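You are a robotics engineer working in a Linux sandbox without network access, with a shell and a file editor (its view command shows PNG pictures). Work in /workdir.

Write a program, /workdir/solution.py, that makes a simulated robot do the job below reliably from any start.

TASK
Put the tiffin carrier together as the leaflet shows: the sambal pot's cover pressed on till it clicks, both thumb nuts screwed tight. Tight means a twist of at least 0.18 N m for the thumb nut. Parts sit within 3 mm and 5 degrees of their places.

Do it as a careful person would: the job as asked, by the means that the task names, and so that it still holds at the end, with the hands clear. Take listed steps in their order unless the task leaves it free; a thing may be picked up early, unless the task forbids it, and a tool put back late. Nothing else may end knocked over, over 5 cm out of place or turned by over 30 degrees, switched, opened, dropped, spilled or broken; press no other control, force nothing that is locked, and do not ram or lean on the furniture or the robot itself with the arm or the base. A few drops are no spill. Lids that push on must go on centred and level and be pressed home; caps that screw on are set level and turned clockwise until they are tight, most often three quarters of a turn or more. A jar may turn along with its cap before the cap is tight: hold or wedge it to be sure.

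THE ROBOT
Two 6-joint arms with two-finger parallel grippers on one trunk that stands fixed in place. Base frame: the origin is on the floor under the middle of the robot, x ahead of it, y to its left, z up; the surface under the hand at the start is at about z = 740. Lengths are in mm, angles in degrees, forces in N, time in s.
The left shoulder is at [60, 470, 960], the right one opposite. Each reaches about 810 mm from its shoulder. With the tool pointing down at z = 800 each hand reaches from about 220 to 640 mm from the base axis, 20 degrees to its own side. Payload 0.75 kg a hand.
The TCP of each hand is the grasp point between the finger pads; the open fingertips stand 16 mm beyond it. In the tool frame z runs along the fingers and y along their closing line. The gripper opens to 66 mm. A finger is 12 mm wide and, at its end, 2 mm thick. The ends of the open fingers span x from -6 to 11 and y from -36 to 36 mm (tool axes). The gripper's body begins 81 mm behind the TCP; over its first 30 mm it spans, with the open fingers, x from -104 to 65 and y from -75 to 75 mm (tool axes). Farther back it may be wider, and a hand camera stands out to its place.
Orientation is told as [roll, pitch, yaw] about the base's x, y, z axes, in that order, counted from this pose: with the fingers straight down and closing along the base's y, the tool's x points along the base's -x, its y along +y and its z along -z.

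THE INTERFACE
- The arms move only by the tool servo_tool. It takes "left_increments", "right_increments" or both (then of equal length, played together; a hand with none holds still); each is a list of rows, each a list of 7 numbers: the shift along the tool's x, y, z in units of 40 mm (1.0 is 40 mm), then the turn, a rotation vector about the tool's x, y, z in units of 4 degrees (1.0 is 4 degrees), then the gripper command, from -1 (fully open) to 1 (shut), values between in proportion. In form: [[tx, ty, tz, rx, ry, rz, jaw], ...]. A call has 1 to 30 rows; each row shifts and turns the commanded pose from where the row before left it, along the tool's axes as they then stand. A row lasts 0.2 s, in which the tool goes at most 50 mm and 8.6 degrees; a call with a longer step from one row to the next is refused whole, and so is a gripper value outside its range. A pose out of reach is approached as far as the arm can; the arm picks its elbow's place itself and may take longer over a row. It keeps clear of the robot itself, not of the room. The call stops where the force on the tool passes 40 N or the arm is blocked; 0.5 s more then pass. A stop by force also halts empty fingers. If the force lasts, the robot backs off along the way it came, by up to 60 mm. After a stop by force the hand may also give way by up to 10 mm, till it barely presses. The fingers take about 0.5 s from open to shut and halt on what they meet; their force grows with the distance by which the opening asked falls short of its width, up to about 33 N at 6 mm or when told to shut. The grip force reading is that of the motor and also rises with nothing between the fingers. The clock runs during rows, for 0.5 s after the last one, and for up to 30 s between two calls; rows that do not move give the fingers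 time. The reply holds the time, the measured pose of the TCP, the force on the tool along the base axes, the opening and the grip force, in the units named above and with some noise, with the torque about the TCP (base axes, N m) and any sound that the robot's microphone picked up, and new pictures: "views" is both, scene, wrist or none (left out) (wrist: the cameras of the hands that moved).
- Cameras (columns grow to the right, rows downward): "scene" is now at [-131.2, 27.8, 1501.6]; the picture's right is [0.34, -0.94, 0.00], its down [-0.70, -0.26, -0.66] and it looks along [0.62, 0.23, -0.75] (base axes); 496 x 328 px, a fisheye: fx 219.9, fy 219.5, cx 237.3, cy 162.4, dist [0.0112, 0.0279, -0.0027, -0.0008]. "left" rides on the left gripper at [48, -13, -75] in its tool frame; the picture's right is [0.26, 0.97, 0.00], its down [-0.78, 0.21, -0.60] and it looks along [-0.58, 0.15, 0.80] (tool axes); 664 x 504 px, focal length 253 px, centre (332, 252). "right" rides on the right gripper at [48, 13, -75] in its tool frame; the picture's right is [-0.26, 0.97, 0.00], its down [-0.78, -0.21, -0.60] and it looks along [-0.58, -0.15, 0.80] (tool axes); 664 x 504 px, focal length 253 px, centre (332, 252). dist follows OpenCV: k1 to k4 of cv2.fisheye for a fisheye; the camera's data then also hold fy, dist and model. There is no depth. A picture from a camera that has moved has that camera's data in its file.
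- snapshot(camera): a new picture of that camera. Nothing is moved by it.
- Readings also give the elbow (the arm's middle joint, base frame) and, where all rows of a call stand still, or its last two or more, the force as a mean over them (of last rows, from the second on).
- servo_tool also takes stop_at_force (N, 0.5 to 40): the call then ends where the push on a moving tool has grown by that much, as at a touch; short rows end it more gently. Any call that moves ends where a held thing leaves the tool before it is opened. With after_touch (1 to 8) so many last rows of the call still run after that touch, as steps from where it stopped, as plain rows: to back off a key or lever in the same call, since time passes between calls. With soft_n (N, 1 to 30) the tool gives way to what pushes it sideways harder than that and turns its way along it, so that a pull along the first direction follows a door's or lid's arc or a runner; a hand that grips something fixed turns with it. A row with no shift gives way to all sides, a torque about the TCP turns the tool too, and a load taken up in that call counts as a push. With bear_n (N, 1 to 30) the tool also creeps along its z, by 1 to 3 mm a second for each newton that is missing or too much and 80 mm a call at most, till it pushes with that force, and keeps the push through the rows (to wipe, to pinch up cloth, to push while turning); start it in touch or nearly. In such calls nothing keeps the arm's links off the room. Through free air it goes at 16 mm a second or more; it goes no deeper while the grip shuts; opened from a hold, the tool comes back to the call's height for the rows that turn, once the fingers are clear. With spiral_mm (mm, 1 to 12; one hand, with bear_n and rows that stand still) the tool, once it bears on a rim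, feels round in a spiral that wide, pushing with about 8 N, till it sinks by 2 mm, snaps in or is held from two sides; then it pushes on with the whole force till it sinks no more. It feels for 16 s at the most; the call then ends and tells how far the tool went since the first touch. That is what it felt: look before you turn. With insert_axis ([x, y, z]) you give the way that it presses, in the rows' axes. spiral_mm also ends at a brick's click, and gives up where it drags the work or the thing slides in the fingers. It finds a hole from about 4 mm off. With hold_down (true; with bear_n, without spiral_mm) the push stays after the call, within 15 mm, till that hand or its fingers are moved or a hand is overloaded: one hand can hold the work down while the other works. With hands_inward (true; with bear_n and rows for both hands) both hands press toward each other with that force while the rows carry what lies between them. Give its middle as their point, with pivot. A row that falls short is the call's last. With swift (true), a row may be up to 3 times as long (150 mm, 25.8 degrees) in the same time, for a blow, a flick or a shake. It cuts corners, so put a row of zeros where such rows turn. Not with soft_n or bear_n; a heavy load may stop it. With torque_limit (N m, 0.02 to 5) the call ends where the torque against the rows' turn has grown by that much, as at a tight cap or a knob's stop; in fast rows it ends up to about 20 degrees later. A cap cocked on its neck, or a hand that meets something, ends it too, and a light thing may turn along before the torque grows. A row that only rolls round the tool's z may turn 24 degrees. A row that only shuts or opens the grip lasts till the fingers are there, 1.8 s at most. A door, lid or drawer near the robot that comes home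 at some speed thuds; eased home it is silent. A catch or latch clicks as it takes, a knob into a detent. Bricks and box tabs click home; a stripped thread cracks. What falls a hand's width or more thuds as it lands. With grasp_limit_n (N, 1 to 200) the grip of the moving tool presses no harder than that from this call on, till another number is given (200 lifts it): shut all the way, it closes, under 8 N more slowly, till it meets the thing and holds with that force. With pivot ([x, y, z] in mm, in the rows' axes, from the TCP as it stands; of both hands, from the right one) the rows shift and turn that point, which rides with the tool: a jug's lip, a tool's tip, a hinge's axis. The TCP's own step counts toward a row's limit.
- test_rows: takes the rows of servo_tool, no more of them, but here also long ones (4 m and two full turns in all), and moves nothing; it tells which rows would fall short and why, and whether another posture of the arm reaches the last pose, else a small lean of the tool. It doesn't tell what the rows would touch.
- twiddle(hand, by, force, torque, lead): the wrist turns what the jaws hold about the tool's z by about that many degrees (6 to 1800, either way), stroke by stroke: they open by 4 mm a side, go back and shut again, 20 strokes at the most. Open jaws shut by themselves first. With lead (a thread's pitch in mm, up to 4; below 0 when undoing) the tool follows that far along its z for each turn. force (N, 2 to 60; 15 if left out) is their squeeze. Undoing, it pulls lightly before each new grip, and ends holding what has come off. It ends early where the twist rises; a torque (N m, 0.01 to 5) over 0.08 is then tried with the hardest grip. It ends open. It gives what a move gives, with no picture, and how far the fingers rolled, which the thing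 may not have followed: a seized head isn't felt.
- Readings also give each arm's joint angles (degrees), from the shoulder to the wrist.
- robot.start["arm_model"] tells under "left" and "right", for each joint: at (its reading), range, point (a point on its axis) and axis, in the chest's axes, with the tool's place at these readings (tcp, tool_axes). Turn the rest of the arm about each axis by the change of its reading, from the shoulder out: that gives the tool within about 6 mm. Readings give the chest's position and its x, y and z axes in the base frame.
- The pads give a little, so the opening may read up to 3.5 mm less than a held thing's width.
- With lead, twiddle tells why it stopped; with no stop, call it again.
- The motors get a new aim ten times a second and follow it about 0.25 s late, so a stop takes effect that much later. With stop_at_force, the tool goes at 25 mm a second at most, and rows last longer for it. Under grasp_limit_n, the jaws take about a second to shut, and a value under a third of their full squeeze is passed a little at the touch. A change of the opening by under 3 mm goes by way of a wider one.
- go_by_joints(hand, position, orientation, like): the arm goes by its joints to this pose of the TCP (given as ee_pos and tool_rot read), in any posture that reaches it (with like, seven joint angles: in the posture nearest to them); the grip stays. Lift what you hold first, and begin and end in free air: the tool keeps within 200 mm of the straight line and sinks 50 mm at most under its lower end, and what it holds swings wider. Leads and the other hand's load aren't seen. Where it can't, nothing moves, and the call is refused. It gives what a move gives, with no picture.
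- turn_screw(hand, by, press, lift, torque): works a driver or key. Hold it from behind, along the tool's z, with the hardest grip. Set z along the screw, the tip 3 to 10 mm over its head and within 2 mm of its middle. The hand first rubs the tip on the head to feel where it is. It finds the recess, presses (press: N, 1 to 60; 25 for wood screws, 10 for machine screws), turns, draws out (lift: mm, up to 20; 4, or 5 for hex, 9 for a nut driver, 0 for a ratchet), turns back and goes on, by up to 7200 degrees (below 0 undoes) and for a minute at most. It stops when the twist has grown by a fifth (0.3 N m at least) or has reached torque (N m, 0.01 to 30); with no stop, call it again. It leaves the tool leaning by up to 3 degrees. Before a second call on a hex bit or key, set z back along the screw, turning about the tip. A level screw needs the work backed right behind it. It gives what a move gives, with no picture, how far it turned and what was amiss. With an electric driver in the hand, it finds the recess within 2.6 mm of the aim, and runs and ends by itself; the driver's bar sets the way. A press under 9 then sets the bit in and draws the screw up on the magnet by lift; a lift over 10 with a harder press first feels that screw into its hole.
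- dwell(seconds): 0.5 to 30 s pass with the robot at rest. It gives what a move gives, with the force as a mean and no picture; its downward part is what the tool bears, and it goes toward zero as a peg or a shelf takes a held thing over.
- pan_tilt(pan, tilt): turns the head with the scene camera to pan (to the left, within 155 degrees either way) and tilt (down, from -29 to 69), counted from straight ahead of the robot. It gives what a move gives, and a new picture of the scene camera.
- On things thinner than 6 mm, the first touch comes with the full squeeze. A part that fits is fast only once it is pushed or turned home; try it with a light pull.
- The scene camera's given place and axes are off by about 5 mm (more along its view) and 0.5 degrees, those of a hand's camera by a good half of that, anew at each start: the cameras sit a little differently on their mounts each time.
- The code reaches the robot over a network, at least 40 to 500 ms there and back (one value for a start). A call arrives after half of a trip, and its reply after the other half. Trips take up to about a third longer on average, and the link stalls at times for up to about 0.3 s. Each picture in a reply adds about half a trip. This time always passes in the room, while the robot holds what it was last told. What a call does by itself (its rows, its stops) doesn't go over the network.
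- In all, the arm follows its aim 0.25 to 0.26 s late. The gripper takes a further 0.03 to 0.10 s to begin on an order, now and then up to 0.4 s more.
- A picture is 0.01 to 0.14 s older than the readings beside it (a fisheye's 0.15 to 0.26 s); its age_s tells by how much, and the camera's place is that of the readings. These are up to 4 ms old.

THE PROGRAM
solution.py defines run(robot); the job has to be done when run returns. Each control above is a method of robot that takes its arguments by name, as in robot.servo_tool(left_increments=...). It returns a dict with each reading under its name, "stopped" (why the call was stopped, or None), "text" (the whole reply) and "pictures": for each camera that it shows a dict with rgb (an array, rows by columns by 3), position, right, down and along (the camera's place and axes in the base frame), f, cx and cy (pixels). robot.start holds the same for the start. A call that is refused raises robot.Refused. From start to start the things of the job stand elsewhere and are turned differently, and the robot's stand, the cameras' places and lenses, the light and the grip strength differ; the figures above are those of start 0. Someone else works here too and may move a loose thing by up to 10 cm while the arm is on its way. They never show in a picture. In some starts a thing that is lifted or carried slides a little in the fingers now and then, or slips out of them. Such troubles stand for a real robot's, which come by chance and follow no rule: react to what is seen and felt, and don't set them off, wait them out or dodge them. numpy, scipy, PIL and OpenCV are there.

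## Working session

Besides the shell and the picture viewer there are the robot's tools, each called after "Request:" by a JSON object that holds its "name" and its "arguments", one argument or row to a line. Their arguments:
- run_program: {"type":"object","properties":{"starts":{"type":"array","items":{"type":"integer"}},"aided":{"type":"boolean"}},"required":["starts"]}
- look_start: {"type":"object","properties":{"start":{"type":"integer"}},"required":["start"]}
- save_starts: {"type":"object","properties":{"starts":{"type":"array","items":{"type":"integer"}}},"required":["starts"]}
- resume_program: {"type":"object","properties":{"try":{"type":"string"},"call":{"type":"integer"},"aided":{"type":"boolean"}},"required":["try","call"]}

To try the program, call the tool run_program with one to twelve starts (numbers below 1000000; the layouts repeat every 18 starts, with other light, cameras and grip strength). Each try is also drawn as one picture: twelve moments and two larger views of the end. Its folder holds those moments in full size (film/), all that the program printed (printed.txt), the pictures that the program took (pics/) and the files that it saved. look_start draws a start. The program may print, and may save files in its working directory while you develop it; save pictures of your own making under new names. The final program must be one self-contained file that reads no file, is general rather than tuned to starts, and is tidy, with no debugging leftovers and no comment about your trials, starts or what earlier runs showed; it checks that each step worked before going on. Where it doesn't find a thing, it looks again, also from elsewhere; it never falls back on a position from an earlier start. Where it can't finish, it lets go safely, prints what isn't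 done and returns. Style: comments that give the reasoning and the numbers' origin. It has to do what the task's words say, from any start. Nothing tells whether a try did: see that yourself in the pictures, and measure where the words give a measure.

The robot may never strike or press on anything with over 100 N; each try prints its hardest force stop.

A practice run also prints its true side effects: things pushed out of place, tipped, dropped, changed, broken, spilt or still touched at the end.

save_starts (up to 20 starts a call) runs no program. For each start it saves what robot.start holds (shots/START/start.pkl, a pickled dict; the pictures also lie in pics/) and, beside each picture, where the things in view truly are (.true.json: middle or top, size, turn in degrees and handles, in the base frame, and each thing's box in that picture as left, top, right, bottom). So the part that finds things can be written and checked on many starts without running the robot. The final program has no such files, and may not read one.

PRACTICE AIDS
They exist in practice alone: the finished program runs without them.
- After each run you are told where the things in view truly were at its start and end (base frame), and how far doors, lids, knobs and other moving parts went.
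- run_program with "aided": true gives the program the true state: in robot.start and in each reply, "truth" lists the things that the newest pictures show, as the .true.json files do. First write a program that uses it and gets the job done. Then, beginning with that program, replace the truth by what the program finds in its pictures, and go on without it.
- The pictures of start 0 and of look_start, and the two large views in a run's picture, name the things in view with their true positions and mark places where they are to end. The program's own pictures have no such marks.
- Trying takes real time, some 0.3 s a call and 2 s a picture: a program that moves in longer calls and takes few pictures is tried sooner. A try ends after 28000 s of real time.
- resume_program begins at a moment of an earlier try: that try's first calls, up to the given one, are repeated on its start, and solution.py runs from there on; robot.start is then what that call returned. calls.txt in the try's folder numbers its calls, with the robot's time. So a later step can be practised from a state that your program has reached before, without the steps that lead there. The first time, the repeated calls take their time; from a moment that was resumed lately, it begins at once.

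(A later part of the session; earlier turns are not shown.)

Request:
{"name": "run_program", "arguments": {
  "starts": [3,0,12,14,1,8,5,11,7,2,9,4],
  "aided": true
}}

```text
start 3: the program ran to its end; ended at 714 s after 388 calls; force stops 0; side effects: none; picture: runs/025_start3/film.png
truly, at the start (base frame, mm): tiffin frame middle [458.0, -64.0, 824.0], turned -90.0 degrees; green tiffin tier middle [341.0, 323.0, 769.0], turned -92.0 degrees; yellow tiffin tier middle [504.0, 349.0, 769.0], turned 93.0 degrees; pink tiffin tier middle [376.0, -267.0, 769.0], turned 179.0 degrees; tier divider middle [338.0, 183.0, 762.0], turned -92.0 degrees; sambal pot middle [582.0, -9.0, 755.0], turned -112.0 degrees; tiffin lid middle [389.0, -427.0, 757.0], turned 156.0 degrees; tiffin handle middle [705.0, -366.0, 766.0], turned 87.0 degrees; sambal pot cover middle [339.0, -76.0, 746.0], turned -94.0 degrees; thumb nut middle [355.0, 8.0, 748.0], turned 28.0 degrees; thumb nut middle [588.0, -151.0, 748.0], turned -134.0 degrees; black lid tray middle [430.0, -354.0, 745.0], turned -91.0 degrees; black tier tray middle [412.0, 260.0, 747.0], turned -92.0 degrees
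truly, at the end (base frame, mm): tiffin frame middle [332.0, 5.0, 824.0], turned -144.0 degrees; green tiffin tier middle [338.0, 325.0, 769.0], turned -92.0 degrees; yellow tiffin tier middle [504.0, 349.0, 769.0], turned 93.0 degrees; pink tiffin tier middle [376.0, -267.0, 769.0], turned 179.0 degrees; tier divider middle [338.0, 183.0, 762.0], turned -92.0 degrees; sambal pot middle [566.0, 42.0, 755.0], turned -110.0 degrees; tiffin lid middle [388.0, -427.0, 757.0], turned 156.0 degrees; tiffin handle middle [434.0, -158.0, 766.0], turned -179.0 degrees; sambal pot cover middle [329.0, -115.0, 746.0], turned -89.0 degrees; thumb nut middle [439.0, 218.0, 752.0], turned 2.0 degrees; thumb nut middle [583.0, -151.0, 748.0], turned -133.0 degrees; black tier tray middle [412.0, 260.0, 747.0], turned -92.0 degrees; black lid tray middle [430.0, -354.0, 745.0], turned -91.0 degrees
Trouble with handle test: made on purpose

start 0: the program ran to its end; ended at 729 s after 385 calls; force stops 0; side effects: none; picture: runs/025_start0/film.png
truly, at the start (base frame, mm): tiffin frame middle [485.0, -21.0, 824.0], turned -161.0 degrees; green tiffin tier middle [394.0, 317.0, 770.0], turned 161.0 degrees; yellow tiffin tier middle [583.0, 332.0, 770.0], turned 177.0 degrees; pink tiffin tier middle [445.0, -245.0, 769.0], turned 180.0 degrees; tier divider middle [423.0, 204.0, 762.0], turned -88.0 degrees; sambal pot middle [555.0, 179.0, 759.0], turned 168.0 degrees; tiffin lid middle [445.0, -405.0, 757.0], turned 180.0 degrees; tiffin handle middle [637.0, -333.0, 769.0], turned 34.0 degrees; sambal pot cover middle [628.0, -93.0, 746.0], turned 173.0 degrees; thumb nut middle [328.0, 175.0, 748.0], turned 121.0 degrees; thumb nut middle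 [313.0, -237.0, 748.0], turned -114.0 degrees; black tier tray middle [490.0, 286.0, 747.0], turned -88.0 degrees
truly, at the end (base frame, mm): tiffin frame middle [331.0, 5.0, 824.0], turned -144.0 degrees; green tiffin tier middle [390.0, 320.0, 773.0], turned 162.0 degrees; yellow tiffin tier middle [583.0, 332.0, 770.0], turned 177.0 degrees; pink tiffin tier middle [445.0, -245.0, 769.0], turned 180.0 degrees; tier divider middle [423.0, 204.0, 762.0], turned -88.0 degrees; sambal pot middle [552.0, 188.0, 759.0], turned 168.0 degrees; tiffin lid middle [443.0, -407.0, 757.0], turned 179.0 degrees; tiffin handle middle [366.0, 500.0, 766.0], turned -179.0 degrees; sambal pot cover middle [627.0, -96.0, 746.0], turned 174.0 degrees; thumb nut middle [314.0, -235.0, 748.0], turned -113.0 degrees; black tier tray middle [490.0, 286.0, 747.0], turned -88.0 degrees; black lid tray middle [500.0, -331.0, 745.0], turned -90.0 degrees
Trouble with handle test: made on purpose
Trouble with handle test: the right arm was stopped: stopped in row 3 (right hand): the held thing left the to

start 12: the program ran to its end; ended at 534 s after 307 calls; force stops 0; side effects: none; picture: runs/025_start12/film.png
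truly, at the start (base frame, mm): tiffin frame middle [379.0, -41.0, 824.0], turned 171.0 degrees; green tiffin tier middle [356.0, 360.0, 769.0], turned 93.0 degrees; yellow tiffin tier middle [517.0, 328.0, 769.0], turned 88.0 degrees; pink tiffin tier middle [397.0, -240.0, 769.0], turned 168.0 degrees; tier divider middle [363.0, 196.0, 762.0], turned -88.0 degrees; sambal pot middle [568.0, -60.0, 755.0], turned 113.0 degrees; tiffin lid middle [324.0, -412.0, 757.0], turned -69.0 degrees; tiffin handle middle [528.0, -478.0, 769.0], turned 179.0 degrees; sambal pot cover middle [562.0, -172.0, 746.0], turned -25.0 degrees; thumb nut middle [496.0, 70.0, 748.0], turned 178.0 degrees; thumb nut middle [647.0, -336.0, 748.0], turned -1.0 degrees; black tier tray middle [429.0, 279.0, 747.0], turned -88.0 degrees; black lid tray middle [432.0, -334.0, 745.0], turned -102.0 degrees; tiffin leaflet middle [726.0, -25.0, 873.0], turned -90.0 degrees
truly, at the end (base frame, mm): tiffin frame middle [331.0, 4.0, 824.0], turned -145.0 degrees; green tiffin tier middle [352.0, 359.0, 769.0], turned 92.0 degrees; yellow tiffin tier middle [517.0, 328.0, 769.0], turned 88.0 degrees; pink tiffin tier middle [396.0, -240.0, 769.0], turned 168.0 degrees; tier divider middle [363.0, 196.0, 762.0], turned -88.0 degrees; sambal pot middle [572.0, -67.0, 755.0], turned 125.0 degrees; tiffin lid middle [324.0, -413.0, 757.0], turned -70.0 degrees; tiffin handle middle [485.0, -324.0, 770.0], turned -136.0 degrees; sambal pot cover middle [558.0, -176.0, 752.0], turned -25.0 degrees; thumb nut middle [495.0, 72.0, 748.0], turned 178.0 degrees; thumb nut middle [641.0, -340.0, 748.0], turned -1.0 degrees; black tier tray middle [429.0, 279.0, 747.0], turned -88.0 degrees; black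 lid tray middle [432.0, -334.0, 745.0], turned -102.0 degrees
Trouble with handle test: the tiffin handle has slipped out of the right hand

start 14: the program ran to its end; ended at 596 s after 339 calls; force stops 0; side effects: none; picture: runs/025_start14/film.png
truly, at the start (base frame, mm): tiffin frame middle [460.0, -53.0, 824.0], turned 115.0 degrees; green tiffin tier middle [345.0, 357.0, 769.0], turned -17.0 degrees; yellow tiffin tier middle [516.0, 257.0, 769.0], turned -98.0 degrees; pink tiffin tier middle [380.0, -259.0, 769.0], turned -180.0 degrees; tier divider middle [353.0, 184.0, 762.0], turned -93.0 degrees; sambal pot middle [508.0, 124.0, 759.0], turned -90.0 degrees; tiffin lid middle [388.0, -444.0, 757.0], turned 162.0 degrees; tiffin handle middle [541.0, -402.0, 770.0], turned -90.0 degrees; sambal pot cover middle [677.0, -339.0, 746.0], turned 124.0 degrees; thumb nut middle [317.0, 32.0, 748.0], turned 20.0 degrees; thumb nut middle [523.0, -281.0, 752.0], turned 31.0 degrees; black lid tray middle [435.0, -343.0, 745.0], turned -90.0 degrees; black tier tray middle [427.0, 260.0, 747.0], turned -93.0 degrees; tiffin leaflet middle [716.0, -13.0, 873.0], turned -89.0 degrees
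truly, at the end (base frame, mm): tiffin frame middle [333.0, -3.0, 824.0], turned 35.0 degrees; green tiffin tier middle [344.0, 359.0, 769.0], turned -17.0 degrees; yellow tiffin tier middle [516.0, 257.0, 769.0], turned -98.0 degrees; pink tiffin tier middle [379.0, -259.0, 769.0], turned -180.0 degrees; tier divider middle [353.0, 184.0, 762.0], turned -93.0 degrees; sambal pot middle [506.0, 125.0, 759.0], turned -90.0 degrees; tiffin lid middle [386.0, -444.0, 757.0], turned 162.0 degrees; tiffin handle middle [327.0, -122.0, 766.0], turned 0.0 degrees; sambal pot cover middle [671.0, -337.0, 746.0], turned 125.0 degrees; thumb nut middle [409.0, 253.0, 752.0], turned 5.0 degrees; thumb nut middle [519.0, -280.0, 752.0], turned 31.0 degrees; black tier tray middle [427.0, 260.0, 747.0], turned -93.0 degrees; black lid tray middle [435.0, -343.0, 745.0], turned -90.0 degrees
Trouble with handle test: made on purpose

start 1: the program ran to its end; ended at 1019 s after 485 calls; force stops 1, the hardest at 40 N; side effects: none; picture: runs/025_start1/film.png
truly, at the start (base frame, mm): tiffin frame middle [489.0, -38.0, 824.0], turned 142.0 degrees; green tiffin tier middle [390.0, 331.0, 769.0], turned 83.0 degrees; yellow tiffin tier middle [532.0, 315.0, 769.0], turned -89.0 degrees; pink tiffin tier middle [395.0, -245.0, 769.0], turned -180.0 degrees; tier divider middle [391.0, 173.0, 762.0], turned -89.0 degrees; sambal pot middle [307.0, 37.0, 755.0], turned -161.0 degrees; tiffin lid middle [362.0, -401.0, 757.0], turned -173.0 degrees; tiffin handle middle [616.0, -328.0, 769.0], turned 34.0 degrees; sambal pot cover middle [315.0, -112.0, 746.0], turned 137.0 degrees; thumb nut middle [624.0, 302.0, 748.0], turned -134.0 degrees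; thumb nut middle [277.0, -218.0, 748.0], turned 0.0 degrees; black lid tray middle [450.0, -330.0, 745.0], turned -90.0 degrees; tiffin leaflet middle [730.0, -40.0, 873.0], turned -90.0 degrees; black tier tray middle [460.0, 254.0, 747.0], turned -89.0 degrees
truly, at the end (base frame, mm): tiffin frame middle [344.0, -2.0, 824.0], turned -145.0 degrees; green tiffin tier middle [344.0, -2.0, 770.0], turned 35.0 degrees; yellow tiffin tier middle [524.0, 314.0, 769.0], turned -90.0 degrees; pink tiffin tier middle [395.0, -245.0, 769.0], turned -180.0 degrees; tier divider middle [344.0, -1.0, 768.0], turned 35.0 degrees; sambal pot middle [461.0, 226.0, 759.0], turned -138.0 degrees; tiffin lid middle [363.0, -399.0, 757.0], turned -174.0 degrees; tiffin handle middle [616.0, -328.0, 769.0], turned 34.0 degrees; sambal pot cover middle [315.0, -111.0, 746.0], turned 137.0 degrees; thumb nut middle [623.0, 303.0, 748.0], turned -134.0 degrees; thumb nut middle [275.0, -219.0, 748.0], turned 7.0 degrees; black tier tray middle [460.0, 254.0, 747.0], turned -89.0 degrees; black lid tray middle [450.0, -330.0, 745.0], turned -90.0 degrees; tiffin leaflet middle [730.0, -40.0, 873.0], turned -90.0 degrees
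Trouble with fitting the tier divider: made on purpose
Trouble with fitting the tier divider: the left arm was stopped: stopped in row 1 (left hand): the force on th

start 8: the program ran to its end; ended at 929 s after 417 calls; force stops 0; side effects: none; picture: runs/025_start8/film.png
truly, at the start (base frame, mm): tiffin frame middle [369.0, -22.0, 824.0], turned -142.0 degrees; green tiffin tier middle [339.0, 357.0, 769.0], turned -94.0 degrees; yellow tiffin tier middle [509.0, 383.0, 770.0], turned 23.0 degrees; pink tiffin tier middle [330.0, -237.0, 769.0], turned 144.0 degrees; tier divider middle [334.0, 217.0, 762.0], turned -94.0 degrees; sambal pot middle [432.0, 163.0, 759.0], turned -138.0 degrees; tiffin lid middle [386.0, -399.0, 757.0], turned -172.0 degrees; tiffin handle middle [611.0, -380.0, 769.0], turned 25.0 degrees; sambal pot cover middle [690.0, -283.0, 746.0], turned 81.0 degrees; thumb nut middle [520.0, 142.0, 752.0], turned -147.0 degrees; thumb nut middle [545.0, -310.0, 752.0], turned 66.0 degrees; black lid tray middle [430.0, -317.0, 745.0], turned -82.0 degrees; black tier tray middle [409.0, 292.0, 747.0], turned -94.0 degrees
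truly, at the end (base frame, mm): tiffin frame middle [326.0, 0.0, 824.0], turned -145.0 degrees; green tiffin tier middle [327.0, 0.0, 770.0], turned 35.0 degrees; yellow tiffin tier middle [504.0, 383.0, 769.0], turned 29.0 degrees; pink tiffin tier middle [330.0, -237.0, 769.0], turned 144.0 degrees; tier divider middle [328.0, -2.0, 768.0], turned 34.0 degrees; sambal pot middle [432.0, 163.0, 759.0], turned -138.0 degrees; tiffin lid middle [384.0, -400.0, 757.0], turned -171.0 degrees; tiffin handle middle [611.0, -380.0, 769.0], turned 25.0 degrees; sambal pot cover middle [753.0, -330.0, 746.0], turned 79.0 degrees; thumb nut middle [542.0, -312.0, 752.0], turned 66.0 degrees; black tier tray middle [409.0, 293.0, 747.0], turned -94.0 degrees; black lid tray middle [429.0, -317.0, 745.0], turned -82.0 degrees; tiffin leaflet middle [729.0, 4.0, 873.0], turned -90.0 degrees
Trouble with finding the things: the right arm was stopped: it fell short
Trouble with fitting the tier divider: made on purpose

start 5: the program ran to its end; ended at 754 s after 433 calls; force stops 0; side effects: none; picture: runs/025_start5/film.png
truly, at the start (base frame, mm): tiffin frame middle [453.0, 127.0, 824.0], turned -86.0 degrees; green tiffin tier middle [361.0, 456.0, 769.0], turned -81.0 degrees; yellow tiffin tier middle [522.0, 450.0, 769.0], turned -79.0 degrees; pink tiffin tier middle [365.0, -78.0, 769.0], turned -176.0 degrees; tier divider middle [384.0, 318.0, 762.0], turned -81.0 degrees; sambal pot middle [379.0, 271.0, 759.0], turned -30.0 degrees; tiffin lid middle [375.0, -238.0, 757.0], turned -176.0 degrees; tiffin handle middle [713.0, -198.0, 766.0], turned -59.0 degrees; sambal pot cover middle [514.0, -94.0, 750.0], turned -174.0 degrees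; thumb nut middle [347.0, 127.0, 748.0], turned 131.0 degrees; thumb nut middle [471.0, -36.0, 752.0], turned 123.0 degrees; black lid tray middle [425.0, -160.0, 745.0], turned -86.0 degrees; black tier tray middle [442.0, 407.0, 747.0], turned -81.0 degrees; tiffin leaflet middle [726.0, 120.0, 873.0], turned -90.0 degrees
truly, at the end (base frame, mm): tiffin frame middle [330.0, 70.0, 824.0], turned -146.0 degrees; green tiffin tier middle [331.0, 71.0, 770.0], turned -147.0 degrees; yellow tiffin tier middle [517.0, 453.0, 769.0], turned -78.0 degrees; pink tiffin tier middle [365.0, -78.0, 769.0], turned -176.0 degrees; tier divider middle [331.0, 70.0, 768.0], turned -147.0 degrees; sambal pot middle [380.0, 273.0, 759.0], turned -30.0 degrees; tiffin lid middle [374.0, -238.0, 757.0], turned -177.0 degrees; tiffin handle middle [713.0, -198.0, 766.0], turned -59.0 degrees; sambal pot cover middle [510.0, -94.0, 750.0], turned -175.0 degrees; thumb nut middle [491.0, 326.0, 752.0], turned 131.0 degrees; thumb nut middle [467.0, -39.0, 752.0], turned 122.0 degrees; black tier tray middle [441.0, 409.0, 747.0], turned -82.0 degrees; black lid tray middle [425.0, -160.0, 745.0], turned -86.0 degrees; tiffin leaflet middle [726.0, 120.0, 873.0], turned -90.0 degrees
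Trouble with fitting the tier divider: made on purpose

start 11: the program ran to its end; ended at 725 s after 427 calls; force stops 0; side effects: none; picture: runs/025_start11/film.png
truly, at the start (base frame, mm): tiffin frame middle [448.0, 24.0, 824.0], turned -166.0 degrees; green tiffin tier middle [360.0, 336.0, 769.0], turned -89.0 degrees; yellow tiffin tier middle [506.0, 339.0, 769.0], turned -89.0 degrees; pink tiffin tier middle [346.0, -225.0, 769.0], turned -8.0 degrees; tier divider middle [366.0, 196.0, 762.0], turned -89.0 degrees; sambal pot middle [720.0, 268.0, 755.0], turned -119.0 degrees; tiffin lid middle [419.0, -390.0, 757.0], turned 18.0 degrees; tiffin handle middle [542.0, -346.0, 770.0], turned -85.0 degrees; sambal pot cover middle [285.0, -16.0, 746.0], turned -64.0 degrees; thumb nut middle [407.0, 142.0, 752.0], turned 88.0 degrees; thumb nut middle [383.0, -98.0, 748.0], turned -177.0 degrees; black tier tray middle [435.0, 277.0, 747.0], turned -89.0 degrees; black lid tray middle [432.0, -295.0, 745.0], turned -85.0 degrees; tiffin leaflet middle [711.0, -67.0, 873.0], turned -90.0 degrees
truly, at the end (base frame, mm): tiffin frame middle [325.0, 18.0, 824.0], turned -154.0 degrees; green tiffin tier middle [326.0, 18.0, 770.0], turned 26.0 degrees; yellow tiffin tier middle [503.0, 338.0, 769.0], turned -91.0 degrees; pink tiffin tier middle [346.0, -225.0, 769.0], turned -8.0 degrees; tier divider middle [328.0, 16.0, 768.0], turned -154.0 degrees; sambal pot middle [711.0, 269.0, 755.0], turned -118.0 degrees; tiffin lid middle [417.0, -391.0, 757.0], turned 18.0 degrees; tiffin handle middle [542.0, -346.0, 770.0], turned -85.0 degrees; sambal pot cover middle [483.0, -209.0, 750.0], turned -153.0 degrees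; thumb nut middle [408.0, 141.0, 752.0], turned 87.0 degrees; thumb nut middle [386.0, -98.0, 748.0], turned -177.0 degrees; black tier tray middle [435.0, 277.0, 747.0], turned -89.0 degrees; black lid tray middle [432.0, -295.0, 745.0], turned -85.0 degrees
Trouble with fitting the tier divider: made on purpose

start 7: the program ran to its end; ended at 1248 s after 562 calls; force stops 0; side effects: none; picture: runs/025_start7/film.png
truly, at the start (base frame, mm): tiffin frame middle [492.0, 24.0, 824.0], turned -95.0 degrees; green tiffin tier middle [436.0, 413.0, 769.0], turned -95.0 degrees; yellow tiffin tier middle [581.0, 399.0, 769.0], turned -95.0 degrees; pink tiffin tier middle [472.0, -211.0, 770.0], turned -176.0 degrees; tier divider middle [426.0, 273.0, 762.0], turned -95.0 degrees; sambal pot middle [620.0, 268.0, 759.0], turned 111.0 degrees; tiffin lid middle [398.0, -410.0, 757.0], turned -170.0 degrees; tiffin handle middle [570.0, -384.0, 770.0], turned 54.0 degrees; sambal pot cover middle [365.0, 12.0, 746.0], turned 94.0 degrees; thumb nut middle [370.0, 314.0, 752.0], turned 175.0 degrees; thumb nut middle [608.0, -99.0, 748.0], turned -27.0 degrees; black tier tray middle [503.0, 346.0, 747.0], turned -95.0 degrees
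truly, at the end (base frame, mm): tiffin frame middle [329.0, 0.0, 824.0], turned -145.0 degrees; green tiffin tier middle [329.0, 0.0, 770.0], turned -145.0 degrees; yellow tiffin tier middle [587.0, 410.0, 769.0], turned -91.0 degrees; pink tiffin tier middle [472.0, -211.0, 770.0], turned -176.0 degrees; tier divider middle [401.0, 257.0, 754.0], turned 85.0 degrees; sambal pot middle [630.0, 281.0, 759.0], turned 108.0 degrees; tiffin lid middle [396.0, -411.0, 757.0], turned -170.0 degrees; tiffin handle middle [570.0, -384.0, 770.0], turned 54.0 degrees; sambal pot cover middle [373.0, 120.0, 746.0], turned 96.0 degrees; thumb nut middle [383.0, 318.0, 752.0], turned 177.0 degrees; black tier tray middle [515.0, 352.0, 747.0], turned -95.0 degrees; black lid tray middle [488.0, -317.0, 745.0], turned -93.0 degrees
Trouble with fitting the tier divider: made on purpose
Trouble with fitting the tier divider: the left hand has no room to reach in
Trouble with fitting the tier divider: the tier divider has slipped out of the left hand
Trouble with fitting the tier divider: the left hand has no room to reach in
Trouble with fitting the tier divider: the left hand has no room to reach in
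Trouble with fitting the tier divider: the fingers closed to 0 mm on the tier divider

start 2: the program ran to its end; ended at 900 s after 484 calls; force stops 0; side effects: none; picture: runs/025_start2/film.png
truly, at the start (base frame, mm): tiffin frame middle [496.0, 44.0, 824.0], turned -92.0 degrees; green tiffin tier middle [391.0, 407.0, 769.0], turned -90.0 degrees; yellow tiffin tier middle [555.0, 368.0, 769.0], turned 167.0 degrees; pink tiffin tier middle [332.0, 46.0, 765.0], turned 120.0 degrees; tier divider middle [394.0, 267.0, 762.0], turned -90.0 degrees; sambal pot middle [341.0, 218.0, 759.0], turned 177.0 degrees; tiffin lid middle [438.0, -351.0, 757.0], turned -179.0 degrees; tiffin handle middle [682.0, -347.0, 766.0], turned -86.0 degrees; sambal pot cover middle [608.0, -338.0, 750.0], turned -127.0 degrees; thumb nut middle [624.0, -39.0, 748.0], turned -26.0 degrees; thumb nut middle [361.0, -207.0, 752.0], turned 92.0 degrees; black tier tray middle [464.0, 347.0, 747.0], turned -90.0 degrees; black lid tray middle [492.0, -275.0, 745.0], turned -89.0 degrees
truly, at the end (base frame, mm): tiffin frame middle [332.0, -19.0, 824.0], turned -19.0 degrees; green tiffin tier middle [333.0, -20.0, 770.0], turned -20.0 degrees; yellow tiffin tier middle [532.0, 371.0, 769.0], turned 164.0 degrees; pink tiffin tier middle [464.0, -207.0, 769.0], turned 46.0 degrees; tier divider middle [332.0, -21.0, 768.0], turned 160.0 degrees; sambal pot middle [369.0, 215.0, 759.0], turned 175.0 degrees; tiffin lid middle [435.0, -352.0, 757.0], turned 180.0 degrees; tiffin handle middle [682.0, -347.0, 766.0], turned -86.0 degrees; sambal pot cover middle [607.0, -338.0, 750.0], turned -126.0 degrees; thumb nut middle [366.0, -206.0, 752.0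], turned 91.0 degrees; black tier tray middle [464.0, 347.0, 747.0], turned -90.0 degrees; black lid tray middle [492.0, -275.0, 745.0], turned -89.0 degrees
Trouble with fitting the tier divider: made on purpose

start 9: the program ran to its end; ended at 1272 s after 652 calls; force stops 0; side effects: none; picture: runs/025_start9/film.png
truly, at the start (base frame, mm): tiffin frame middle [413.0, -20.0, 824.0], turned -94.0 degrees; green tiffin tier middle [308.0, 359.0, 769.0], turned -93.0 degrees; yellow tiffin tier middle [454.0, 352.0, 769.0], turned -93.0 degrees; pink tiffin tier middle [346.0, -218.0, 769.0], turned 137.0 degrees; tier divider middle [305.0, 219.0, 762.0], turned -93.0 degrees; sambal pot middle [471.0, 167.0, 759.0], turned 38.0 degrees; tiffin lid middle [332.0, -388.0, 757.0], turned -179.0 degrees; tiffin handle middle [561.0, -298.0, 769.0], turned 172.0 degrees; sambal pot cover middle [484.0, -367.0, 750.0], turned 4.0 degrees; thumb nut middle [300.0, -26.0, 748.0], turned -136.0 degrees; thumb nut middle [507.0, 61.0, 748.0], turned -11.0 degrees; black tier tray middle [378.0, 296.0, 747.0], turned -93.0 degrees; black lid tray middle [386.0, -312.0, 745.0], turned -89.0 degrees; tiffin leaflet middle [677.0, -15.0, 873.0], turned -86.0 degrees
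truly, at the end (base frame, mm): tiffin frame middle [325.0, -2.0, 824.0], turned -145.0 degrees; green tiffin tier middle [324.0, -2.0, 770.0], turned 35.0 degrees; yellow tiffin tier middle [324.0, -2.0, 816.0], turned 35.0 degrees; pink tiffin tier middle [324.0, -1.0, 862.0], turned -145.0 degrees; sambal pot middle [324.0, -1.0, 857.0], turned 1.0 degrees; tiffin lid middle [332.0, -388.0, 757.0], turned -179.0 degrees; tiffin handle middle [561.0, -298.0, 769.0], turned 172.0 degrees; sambal pot cover middle [484.0, -367.0, 750.0], turned 4.0 degrees; thumb nut middle [458.0, -213.0, 752.0], turned -134.0 degrees; black lid tray middle [386.0, -312.0, 745.0], turned -89.0 degrees; black tier tray middle [378.0, 295.0, 747.0], turned -93.0 degrees; tiffin leaflet middle [677.0, -15.0, 873.0], turned -86.0 degrees
Trouble with setting up the frame: the thumb nut has slipped out of the right hand
Trouble with fitting the sambal pot: made on purpose

start 4: the program ran to its end; ended at 1325 s after 791 calls; force stops 0; side effects: none; picture: runs/025_start4/film.png
truly, at the start (base frame, mm): tiffin frame middle [431.0, -37.0, 824.0], turned -75.0 degrees; green tiffin tier middle [364.0, 316.0, 769.0], turned -82.0 degrees; yellow tiffin tier middle [507.0, 315.0, 769.0], turned 100.0 degrees; pink tiffin tier middle [403.0, -237.0, 769.0], turned 178.0 degrees; tier divider middle [386.0, 178.0, 762.0], turned -82.0 degrees; sambal pot middle [485.0, 166.0, 759.0], turned 35.0 degrees; tiffin lid middle [438.0, -416.0, 757.0], turned 70.0 degrees; tiffin handle middle [604.0, -440.0, 769.0], turned 137.0 degrees; sambal pot cover middle [581.0, -197.0, 750.0], turned 160.0 degrees; thumb nut middle [329.0, 130.0, 752.0], turned 94.0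 degrees; thumb nut middle [323.0, -106.0, 748.0], turned 155.0 degrees; black lid tray middle [456.0, -324.0, 745.0], turned -92.0 degrees; tiffin leaflet middle [731.0, -53.0, 873.0], turned -91.0 degrees; black tier tray middle [445.0, 267.0, 747.0], turned -82.0 degrees
truly, at the end (base frame, mm): tiffin frame middle [335.0, -15.0, 824.0], turned -25.0 degrees; green tiffin tier middle [336.0, -16.0, 770.0], turned -25.0 degrees; yellow tiffin tier middle [336.0, -16.0, 816.0], turned 155.0 degrees; pink tiffin tier middle [336.0, -16.0, 862.0], turned -25.0 degrees; tiffin lid middle [335.0, -16.0, 894.0], turned -25.0 degrees; tiffin handle middle [335.0, -16.0, 918.0], turned -25.0 degrees; thumb nut middle [329.0, 130.0, 752.0], turned 94.0 degrees; thumb nut middle [506.0, -298.0, 752.0], turned 148.0 degrees; black lid tray middle [456.0, -324.0, 745.0], turned -92.0 degrees; black tier tray middle [445.0, 267.0, 747.0], turned -82.0 degrees
Trouble with starting the first nut: made on purpose
```

```bash
cd /workdir; for s in 3 0 12 14; do echo "== $s"; grep -E "^(DONE|TROUBLE|PRINT|TEXT|DROP|FETCHED|CARRIED|hand over|drag|fetch|   width|reach_in)" runs/025_start$s/log.txt | awk '/DONE setting/{f=1} f' | cut -c1-230 | sed "s/, 'centre'//g"; done
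```

```text
== 3
DONE setting up the frame 334.5
   width 16.8 19.8
DROPPED tiffin handle 60 0 at [ 698.71 -374.49  740.  ] [('tiffin handle', [704.0, -366.0, 766.0], 86.0, 0)]
TROUBLE handle test 368.1 Traceback (most recent call last):
PRINT Trouble with handle test: made on purpose
fetch tiffin handle right [ 0.  0. 40.] 2.0
   width 16.8 20.5
FETCHED true [700.0, -365.0, 826.0] yaw 87.0 tilt 1 | est [ 695.  -373.4  825.4] yaw -93.6 tilt 1.0
CARRIED true [334.0, 4.0, 970.0] yaw -144.0 tilt 0 | est [333.8  -1.  969.7] yaw 35.0 tilt 0.2
DONE handle test 497.4
   width 20.0 20.2
DROPPED tiffin lid 45 0 at [ 381.82 -431.37  744.  ] [('tiffin lid', [388.0, -427.0, 757.0], 156.0, 0)]
TROUBLE drop Traceback (most recent call last):
   width 48.8 19.8
DROPPED sambal pot cover 25 0 at [ 326.24 -118.49  740.  ] [('sambal pot cover', [329.0, -115.0, 746.0], -89.0, 0)]
   width 25.2 19.5
DROPPED thumb nut 42 0 at [440.47 211.93 744.  ] [('thumb nut', [355.0, 7.0, 767.0], 28.0, 0), ('thumb nut', [356.0, 6.0, 816.0], 28.0, 0), ('thumb nut', [356.0, 5.0, 846.0], 28.0, 0), ('thumb nut', [445.0, 216.0, 847.0], 3.0, 1),
   width 24.4 20.0
DROPPED thumb nut 26 0 at [ 580.25 -157.64  740.  ] [('thumb nut', [355.0, 7.0, 767.0], 28.0, 0), ('thumb nut', [356.0, 6.0, 816.0], 28.0, 0), ('thumb nut', [356.0, 5.0, 846.0], 28.0, 0), ('thumb nut', [445.0, 216.0, 847.0], 3.0, 
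   width 2.8 20.5
DROPPED green tiffin tier 24 0 at [341.44 318.9  744.  ] [('green tiffin tier', [338.0, 325.0, 769.0], -92.0, 0)]
== 0
DONE setting up the frame 236.9
   width 16.6 33.0
DROPPED tiffin handle 18 45 at [ 628.8  -342.65  744.  ] [('tiffin handle', [615.0, -311.0, 756.0], 35.0, 95)]
TROUBLE handle test 268.3 Traceback (most recent call last):
PRINT Trouble with handle test: made on purpose
fetch tiffin handle right [ 16.   -17.25   8.98] 1.4
TEXT 169 ['stopped in row 3 (right hand): the held thing left the tool; the commanded pose is now the measured one']
TROUBLE handle test 369.8 Traceback (most recent call last):
PRINT Trouble with handle test: the right arm was stopped: stopped in row 3 (right hand): the held thing left the tool; the commanded pose is now the measured one
fetch tiffin handle right [-16.   -17.25   8.98] 1.4
   width 16.6 32.9
reach_in left mark 35.8 tilt 44 [ 367.59  -43.43 1007.35] [-69.  20. -13.  32.  50.  90.] 1
hand over [ 0.14 -0.47  0.8   0.    0.    0.  ] [16.  0. 40.] [ 34.  17.   4.  69.  51. -12.] [-67.  26. -17.  34.  49.  90.]
   width 16.6 33.4
FETCHED true [393.0, -46.0, 991.0] yaw 2.0 tilt 24 | est [391.8 -51.9 992.3] yaw 179.6 tilt 23.1
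CARRIED true [331.0, 4.0, 965.0] yaw -143.0 tilt 1 | est [329.9  -0.7 965.5] yaw 35.9 tilt 0.1
DONE handle test 563.3
   width 19.8 32.8
DROPPED tiffin lid 42 0 at [ 438.06 -413.06  744.  ] [('tiffin lid', [443.0, -407.0, 757.0], 179.0, 0)]
   width 42.8 32.5
DROPPED sambal pot 31 0 at [552.55 175.28 744.  ] [('sambal pot', [552.0, 188.0, 759.0], 168.0, 0)]
   width 49.3 33.1
DROPPED sambal pot cover 29 0 at [ 625.12 -103.96  740.  ] [('sambal pot cover', [627.0, -96.0, 746.0], 174.0, 0)]
   width 24.3 32.5
DROPPED thumb nut 69 0 at [ 312.37 -238.79  740.  ] [('thumb nut', [328.0, 175.0, 748.0], 121.0, 0), ('thumb nut', [315.0, -234.0, 817.0], -115.0, 1), ('thumb nut', [314.0, -235.0, 748.0], -113.0, 0)]
   width 24.8 33.0
DROPPED thumb nut 27 0 at [328.23 168.87 740.  ] [('thumb nut', [315.0, -234.0, 817.0], -115.0, 1), ('thumb nut', [328.0, 175.0, 818.0], 120.0, 0), ('thumb nut', [328.0, 175.0, 775.0], 120.0, 1), ('thumb nut', [328.0, 175.0, 748.0
   width 2.7 32.9
DROPPED green tiffin tier 16 0 at [390.07 314.27 744.  ] [('green tiffin tier', [390.0, 320.0, 773.0], 162.0, 4)]
== 12
DONE setting up the frame 233.5
   width 16.8 33.0
TEXT 120 ['stopped in row 5 (right hand): the held thing left the tool; the commanded pose is now the measured one']
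TROUBLE handle test 254.6 Traceback (most recent call last):
PRINT Trouble with handle test: the tiffin handle has slipped out of the right hand
fetch tiffin handle right [ 0.  0. 40.] 1.25
   width 16.6 33.3
FETCHED true [524.0, -481.0, 835.0] yaw 175.0 tilt 3 | est [ 517.7 -484.9  836.2] yaw -5.1 tilt 3.1
CARRIED true [327.0, 4.0, 967.0] yaw -145.0 tilt 1 | est [325.9   1.2 967.2] yaw 34.6 tilt 0.6
DONE handle test 365.1
   width 19.7 33.1
DROPPED tiffin lid 66 0 at [ 318.48 -415.7   744.  ] [('tiffin lid', [324.0, -413.0, 757.0], -70.0, 1)]
   width 42.8 33.2
DROPPED sambal pot 31 0 at [575.95 -64.24 740.  ] [('sambal pot', [572.0, -67.0, 755.0], 125.0, 0)]
   width 49.1 33.2
DROPPED sambal pot cover 29 0 at [ 556.11 -178.88  740.  ] [('sambal pot cover', [558.0, -176.0, 752.0], -25.0, 14)]
   width 24.4 32.9
DROPPED thumb nut 27 0 at [495.4   68.37 740.  ] [('thumb nut', [496.0, 71.0, 811.0], 178.0, 0), ('thumb nut', [495.0, 72.0, 773.0], 178.0, 0), ('thumb nut', [495.0, 72.0, 748.0], 178.0, 0), ('thumb nut', [647.0, -336.0, 748.0], -
   width 24.4 32.8
DROPPED thumb nut 58 0 at [ 637.95 -345.17  740.  ] [('thumb nut', [496.0, 71.0, 811.0], 178.0, 0), ('thumb nut', [495.0, 72.0, 773.0], 178.0, 0), ('thumb nut', [641.0, -340.0, 801.0], -1.0, 0), ('thumb nut', [495.0, 72.0, 748.0],
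   width 2.5 33.1
DROPPED green tiffin tier 26 0 at [354.11 355.41 744.  ] [('green tiffin tier', [352.0, 359.0, 769.0], 92.0, 0)]
== 14
DONE setting up the frame 282.8
   width 16.6 32.8
DROPPED tiffin handle 60 0 at [ 535.16 -401.44  744.  ] [('tiffin handle', [541.0, -402.0, 770.0], -90.0, 0)]
TROUBLE handle test 307.1 Traceback (most recent call last):
PRINT Trouble with handle test: made on purpose
fetch tiffin handle right [ 0.  0. 40.] 1.25
   width 16.6 33.1
FETCHED true [535.0, -401.0, 836.0] yaw -89.0 tilt 1 | est [ 531.6 -399.   835.9] yaw 91.4 tilt 1.3
CARRIED true [329.0, -3.0, 968.0] yaw -145.0 tilt 1 | est [326.6  -1.6 968.4] yaw 34.9 tilt 1.1
DONE handle test 432.9
   width 20.0 32.9
DROPPED tiffin lid 52 0 at [ 382.63 -441.75  744.  ] [('tiffin lid', [386.0, -444.0, 757.0], 162.0, 0)]
   width 42.2 33.0
DROPPED sambal pot 40 0 at [503.35 125.68 744.  ] [('sambal pot', [506.0, 125.0, 759.0], -90.0, 0)]
   width 48.8 32.4
DROPPED sambal pot cover 61 0 at [ 668.6  -336.27  740.  ] [('sambal pot cover', [671.0, -337.0, 746.0], 125.0, 0)]
   width 24.4 33.2
DROPPED thumb nut 33 0 at [ 517.09 -278.56  744.  ] [('thumb nut', [316.0, 32.0, 765.0], 20.0, 1), ('thumb nut', [316.0, 33.0, 813.0], 20.0, 1), ('thumb nut', [406.0, 254.0, 849.0], 5.0, 1), ('thumb nut', [520.0, -280.0, 817.0], 3
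   width 24.8 33.1
DROPPED thumb nut 36 0 at [406.39 254.14 744.  ] [('thumb nut', [316.0, 32.0, 765.0], 20.0, 1), ('thumb nut', [316.0, 33.0, 813.0], 20.0, 1), ('thumb nut', [406.0, 254.0, 849.0], 5.0, 1), ('thumb nut', [520.0, -280.0, 817.0], 31.0
   width 2.6 33.3
DROPPED green tiffin tier 23 0 at [339.85 358.94 744.  ] [('green tiffin tier', [344.0, 359.0, 769.0], -17.0, 0)]
```

```bash
cd /workdir; for s in 1 8 5 11 7; do echo "== $s"; grep -E "^(DONE|TROUBLE|PRINT|TEXT|DROPPED tier|hand over|drag|fetch|   width|reach_in|pick|  tier divider)" runs/025_start$s/log.txt | awk '/DONE fitting the green/{f=1} f{print} /DONE fitting the tier div/{exit}' | grep -v "^TROUBLE" | cut -c1-200 ; done
```

```text
== 1
DONE fitting the green tiffin tier 382.4
pick tier divider left miss [-0.36 -0.29 -0.52  0.2  -0.2   0.01] [-42.  34.   5.   0.  52. -42.]
   width 1.8 33.2
DROPPED tier divider 60 0 at [389.4  170.41 744.  ] [('tier divider', [380.0, 155.0, 752.0], 91.0, 110)]
PRINT Trouble with fitting the tier divider: made on purpose
  tier divider true [380.0, 155.0, 752.0] yaw 91.0 tilt 110 | est [378.4 153.7 750.1] yaw 0.1 tilt 4.4 
fetch tier divider left [-38.   0.   0.] 0.0
pick tier divider left miss [-0.59 -0.5  -0.05 -0.23  0.04  0.08] [-48.  34.  10.   1.  47. -48.]
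TEXT 237 ['stops so far: 1, the hardest at 40 N', 'stopped in row 1 (left hand): the force on the tool passed its limit at 40 N (the readings are from after the stop); the commanded pose is now the me
PRINT Trouble with fitting the tier divider: the left arm was stopped: stopped in row 1 (left hand): the force on the tool passed its limit at 40 N (the readings are from after the stop); the commande
TEXT 238 ['stops so far: 1, the hardest at 40 N']
TEXT 239 ['stops so far: 1, the hardest at 40 N']
TEXT 240 ['stops so far: 1, the hardest at 40 N']
TEXT 241 ['stops so far: 1, the hardest at 40 N']
TEXT 242 ['stops so far: 1, the hardest at 40 N']
TEXT 243 ['stops so far: 1, the hardest at 40 N']
TEXT 244 ['stops so far: 1, the hardest at 40 N']
TEXT 245 ['stops so far: 1, the hardest at 40 N']
TEXT 247 ['stops so far: 1, the hardest at 40 N']
TEXT 249 ['stops so far: 1, the hardest at 40 N']
TEXT 251 ['stops so far: 1, the hardest at 40 N']
TEXT 253 ['stops so far: 1, the hardest at 40 N']
TEXT 255 ['stops so far: 1, the hardest at 40 N']
TEXT 257 ['stops so far: 1, the hardest at 40 N']
TEXT 259 ['stops so far: 1, the hardest at 40 N']
TEXT 260 ['stops so far: 1, the hardest at 40 N']
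TEXT 261 ['stops so far: 1, the hardest at 40 N']
TEXT 263 ['stops so far: 1, the hardest at 40 N']
TEXT 265 ['stops so far: 1, the hardest at 40 N']
TEXT 267 ['stops so far: 1, the hardest at 40 N']
TEXT 269 ['stops so far: 1, the hardest at 40 N']
TEXT 271 ['stops so far: 1, the hardest at 40 N']
TEXT 273 ['stops so far: 1, the hardest at 40 N']
TEXT 275 ['stops so far: 1, the hardest at 40 N']
  tier divider true [383.0, 145.0, 745.0] yaw -96.0 tilt 90 | est [380.4 142.2 746.4] yaw -177.6 tilt 1.5 
fetch tier divider left [38.  0.  0.] 0.0
TEXT 276 ['stops so far: 1, the hardest at 40 N']
TEXT 277 ['stops so far: 1, the hardest at 40 N']
TEXT 279 ['stops so far: 1, the hardest at 40 N']
TEXT 280 ['stops so far: 1, the hardest at 40 N']
TEXT 282 ['stops so far: 1, the hardest at 40 N']
pick tier divider left miss [ 0.25 -0.68 -0.8  -0.3  -0.03 -0.34] [-49.  36.   9.  -0.  46. -51.]
TEXT 283 ['stops so far: 1, the hardest at 40 N']
   width 35.8 32.9
TEXT 284 ['stops so far: 1, the hardest at 40 N']
TEXT 285 ['stops so far: 1, the hardest at 40 N']
TEXT 289 ['stops so far: 1, the hardest at 40 N']
TEXT 291 ['stops so far: 1, the hardest at 40 N']
TEXT 292 ['stops so far: 1, the hardest at 40 N']
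TEXT 293 ['stops so far: 1, the hardest at 40 N']
TEXT 294 ['stops so far: 1, the hardest at 40 N']
TEXT 295 ['stops so far: 1, the hardest at 40 N']
TEXT 297 ['stops so far: 1, the hardest at 40 N']
reach_in right mark 36.6 tilt 64 [384.28   9.43 983.6 ] [ 36.  24.  -1.  73.  60. -24.] 1
TEXT 298 ['stops so far: 1, the hardest at 40 N']
TEXT 299 ['stops so far: 1, the hardest at 40 N']
TEXT 300 ['stops so far: 1, the hardest at 40 N']
TEXT 301 ['stops so far: 1, the hardest at 40 N']
TEXT 303 ['stops so far: 1, the hardest at 40 N']
hand over [-0.3  -0.36  0.79  0.   -0.01  0.  ] [-16.   0.  26.] [-49.  20. -10.  -1.  52. 101.] [ 41.  30.  -8.  73.  55. -21.]
TEXT 304 ['stops so far: 1, the hardest at 40 N']
   width 1.8 32.7
TEXT 305 ['stops so far: 1, the hardest at 40 N']
TEXT 306 ['stops so far: 1, the hardest at 40 N']
TEXT 308 ['stops so far: 1, the hardest at 40 N']
TEXT 309 ['stops so far: 1, the hardest at 40 N']
TEXT 310 ['stops so far: 1, the hardest at 40 N']
TEXT 311 ['stops so far: 1, the hardest at 40 N']
TEXT 313 ['stops so far: 1, the hardest at 40 N']
TEXT 314 ['stops so far: 1, the hardest at 40 N']
TEXT 315 ['stops so far: 1, the hardest at 40 N']
TEXT 316 ['stops so far: 1, the hardest at 40 N']
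TEXT 317 ['stops so far: 1, the hardest at 40 N']
TEXT 318 ['stops so far: 1, the hardest at 40 N']
TEXT 321 ['stops so far: 1, the hardest at 40 N']
TEXT 322 ['stops so far: 1, the hardest at 40 N']
TEXT 323 ['stops so far: 1, the hardest at 40 N']
TEXT 324 ['stops so far: 1, the hardest at 40 N']
TEXT 325 ['stops so far: 1, the hardest at 40 N']
TEXT 327 ['stops so far: 1, the hardest at 40 N']
TEXT 328 ['stops so far: 1, the hardest at 40 N']
TEXT 329 ['stops so far: 1, the hardest at 40 N']
TEXT 330 ['stops so far: 1, the hardest at 40 N']
TEXT 332 ['stops so far: 1, the hardest at 40 N']
TEXT 335 ['stops so far: 1, the hardest at 40 N']
TEXT 336 ['stops so far: 1, the hardest at 40 N']
TEXT 337 ['stops so far: 1, the hardest at 40 N']
TEXT 339 ['stops so far: 1, the hardest at 40 N']
TEXT 340 ['stops so far: 1, the hardest at 40 N']
TEXT 341 ['stops so far: 1, the hardest at 40 N']
TEXT 342 ['stops so far: 1, the hardest at 40 N']
TEXT 344 ['stops so far: 1, the hardest at 40 N']
TEXT 345 ['stops so far: 1, the hardest at 40 N']
TEXT 346 ['stops so far: 1, the hardest at 40 N']
TEXT 347 ['stops so far: 1, the hardest at 40 N']
TEXT 348 ['stops so far: 1, the hardest at 40 N']
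TEXT 349 ['stops so far: 1, the hardest at 40 N']
TEXT 350 ['stops so far: 1, the hardest at 40 N']
TEXT 353 ['stops so far: 1, the hardest at 40 N']
TEXT 354 ['stops so far: 1, the hardest at 40 N']
TEXT 356 ['stops so far: 1, the hardest at 40 N']
DONE fitting the tier divider 798.7
== 8
DONE fitting the green tiffin tier 457.9
pick tier divider left miss [-0.33 -0.53 -0.42  0.12  0.01  0.23] [-42.  26.  23.  -1.  42. -37.]
   width 1.8 33.3
DROPPED tier divider 25 0 at [334.75 218.65 744.  ] [('tier divider', [332.0, 219.0, 763.0], -94.0, 7)]
PRINT Trouble with fitting the tier divider: made on purpose
  tier divider true [332.0, 219.0, 763.0] yaw -94.0 tilt 7 | est [336.7 219.1 762.8] yaw -3.5 tilt 6.5 
fetch tier divider left [-16.   0.  26.] 1.8900000000000001
pick tier divider left miss [ 0.37 -0.8   0.68 -0.03 -0.21  0.25] [-34.  31.  15. -16.  55. 161.]
   width 1.8 33.0
DONE fitting the tier divider 719.9
== 5
DONE fitting the green tiffin tier 349.0
pick tier divider left miss [ 0.63 -0.56 -0.16 -0.02  0.13  0.06] [-23.  25.  25.   0.  40. -32.]
   width 1.8 33.4
DROPPED tier divider 30 40 at [378.56 361.44 744.  ] [('tier divider', [377.0, 370.0, 745.0], -62.0, 90)]
PRINT Trouble with fitting the tier divider: made on purpose
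  tier divider true [377.0, 370.0, 745.0] yaw -62.0 tilt 90 | est [375.9 372.2 746.8] yaw 14.9 tilt 0.2 
fetch tier divider left [38.  0.  0.] 0.0
pick tier divider left miss [ 0.63 -0.75  0.49 -0.   -0.34 -0.06] [-14.  27.  27.  -0.  36. -28.]
   width 35.9 32.9
reach_in right mark 38.0 tilt 43 [ 395.76  -45.35 1052.85] [ 38.  12. -10.  37.  63.  24.] 1
hand over [-0.66  0.18  0.45  0.   -0.   -0.  ] [ 0.  0. 26.] [-43.  27. -22. -38.  55. -60.] [ 40.  18. -11.  38.  58.  25.]
   width 2.0 32.4
DONE fitting the tier divider 589.5
== 11
DONE fitting the green tiffin tier 333.3
pick tier divider left miss [ 0.25  1.08 -0.67  0.09  0.16  0.2 ] [-41.  30.  14.  -0.  46. -42.]
   width 2.0 27.1
DROPPED tier divider 30 40 at [373.38 158.79 744.  ] [('tier divider', [365.0, 177.0, 762.0], -89.0, 0)]
PRINT Trouble with fitting the tier divider: made on purpose
  tier divider true [365.0, 177.0, 762.0] yaw -89.0 tilt 0 | est [371.4 177.8 762.3] yaw 1.3 tilt 0.2 
fetch tier divider left [-16.   0.  26.] 1.8900000000000001
pick tier divider left miss [-0.74 -0.83 -0.53 -0.42  0.14  0.21] [-50.  27.  23.  22.  33. -69.]
   width 2.0 27.0
DONE fitting the tier divider 547.0
== 7
DONE fitting the green tiffin tier 418.5
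pick tier divider left miss [ 0.26 -0.07 -0.18  0.01  0.11  0.04] [-28.  31.  12.  -0.  46. -22.]
   width 1.7 32.9
DROPPED tier divider 45 0 at [428.76 274.85 744.  ] [('tier divider', [401.0, 259.0, 753.0], 85.0, 104)]
PRINT Trouble with fitting the tier divider: made on purpose
  tier divider true [401.0, 259.0, 753.0] yaw 85.0 tilt 104 | est [404.9 258.9 752. ] yaw 9.7 tilt 10.3 
PRINT Trouble with fitting the tier divider: the left hand has no room to reach in
  tier divider true [401.0, 259.0, 753.0] yaw 85.0 tilt 104 | est [405.  258.1 751.1] yaw -170.6 tilt 9.8 
reach_in left mark 16.8 tilt 42 [404.36 250.65 768.83] [ -49.   47.  -12.   29.   87. -144.] 2
drag tier divider [21.65 12.5   0.  ] [ 0.74 -0.69 -1.47 -0.   -0.01  0.  ] [-4.8, 5.1, 9.2]
fetch tier divider left [38.  0.  0.] 0.0
pick tier divider left miss [ 0.39 -0.84 -1.38 -0.07  0.05  0.09] [-40.  32.  16.  14.  52. 120.]
   width 35.6 32.8
TEXT 299 ['stopped in row 5 (left hand): the held thing left the tool; the commanded pose is now the measured one']
PRINT Trouble with fitting the tier divider: the tier divider has slipped out of the left hand
  tier divider true [400.0, 276.0, 755.0] yaw -4.0 tilt 89 | est [404.7 275.4 755.2] yaw 11.1 tilt 6.7 
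PRINT Trouble with fitting the tier divider: the left hand has no room to reach in
  tier divider true [400.0, 276.0, 755.0] yaw -4.0 tilt 89 | est [404.3 275.4 754.2] yaw 11.4 tilt 6.2 
PRINT Trouble with fitting the tier divider: the left hand has no room to reach in
  tier divider true [400.0, 276.0, 755.0] yaw -4.0 tilt 89 | est [404.2 275.6 756.1] yaw 11.3 tilt 9.0 
fetch tier divider left [38.  0.  0.] 1.25
pick tier divider left miss [-0.06 -0.72  1.06 -0.31  0.25  0.03] [-20.  36.   7. -16.  54. -20.]
   width 0.0 25.4
PRINT Trouble with fitting the tier divider: the fingers closed to 0 mm on the tier divider
pick tiffin lid right miss [ 0.47  0.29  0.36 -0.03 -0.19  0.02] [ 10.  23.  31.   1.  37. -80.]
   width 19.8 33.0
pick sambal pot left miss [-0.71 -0.17 -1.42  0.02  0.12  0.18] [-20.  56. -35.   3.  54. -14.]
   width 42.6 33.0
pick sambal pot cover left miss [-0.49  0.49  0.26  0.35  0.47  0.23] [-37.  36.  15. -51.  36. 107.]
   width 49.2 33.3
pick thumb nut right miss [-0.21 -0.1   1.11  0.51  0.27 -0.55] [ 39.  56. -22. -44.  23.  59.]
   width 24.4 33.1
pick thumb nut left miss [ 1.15  0.08 -0.09 -0.17 -0.17 -0.02] [-25.  25.  28.  -0.  37.  80.]
   width 24.4 33.0
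pick yellow tiffin tier left miss [-0.58 -0.66  1.72  0.07  0.28 -0.11] [ -5.  41.  -8.  -0.  58. -78.]
   width 2.6 33.2
```

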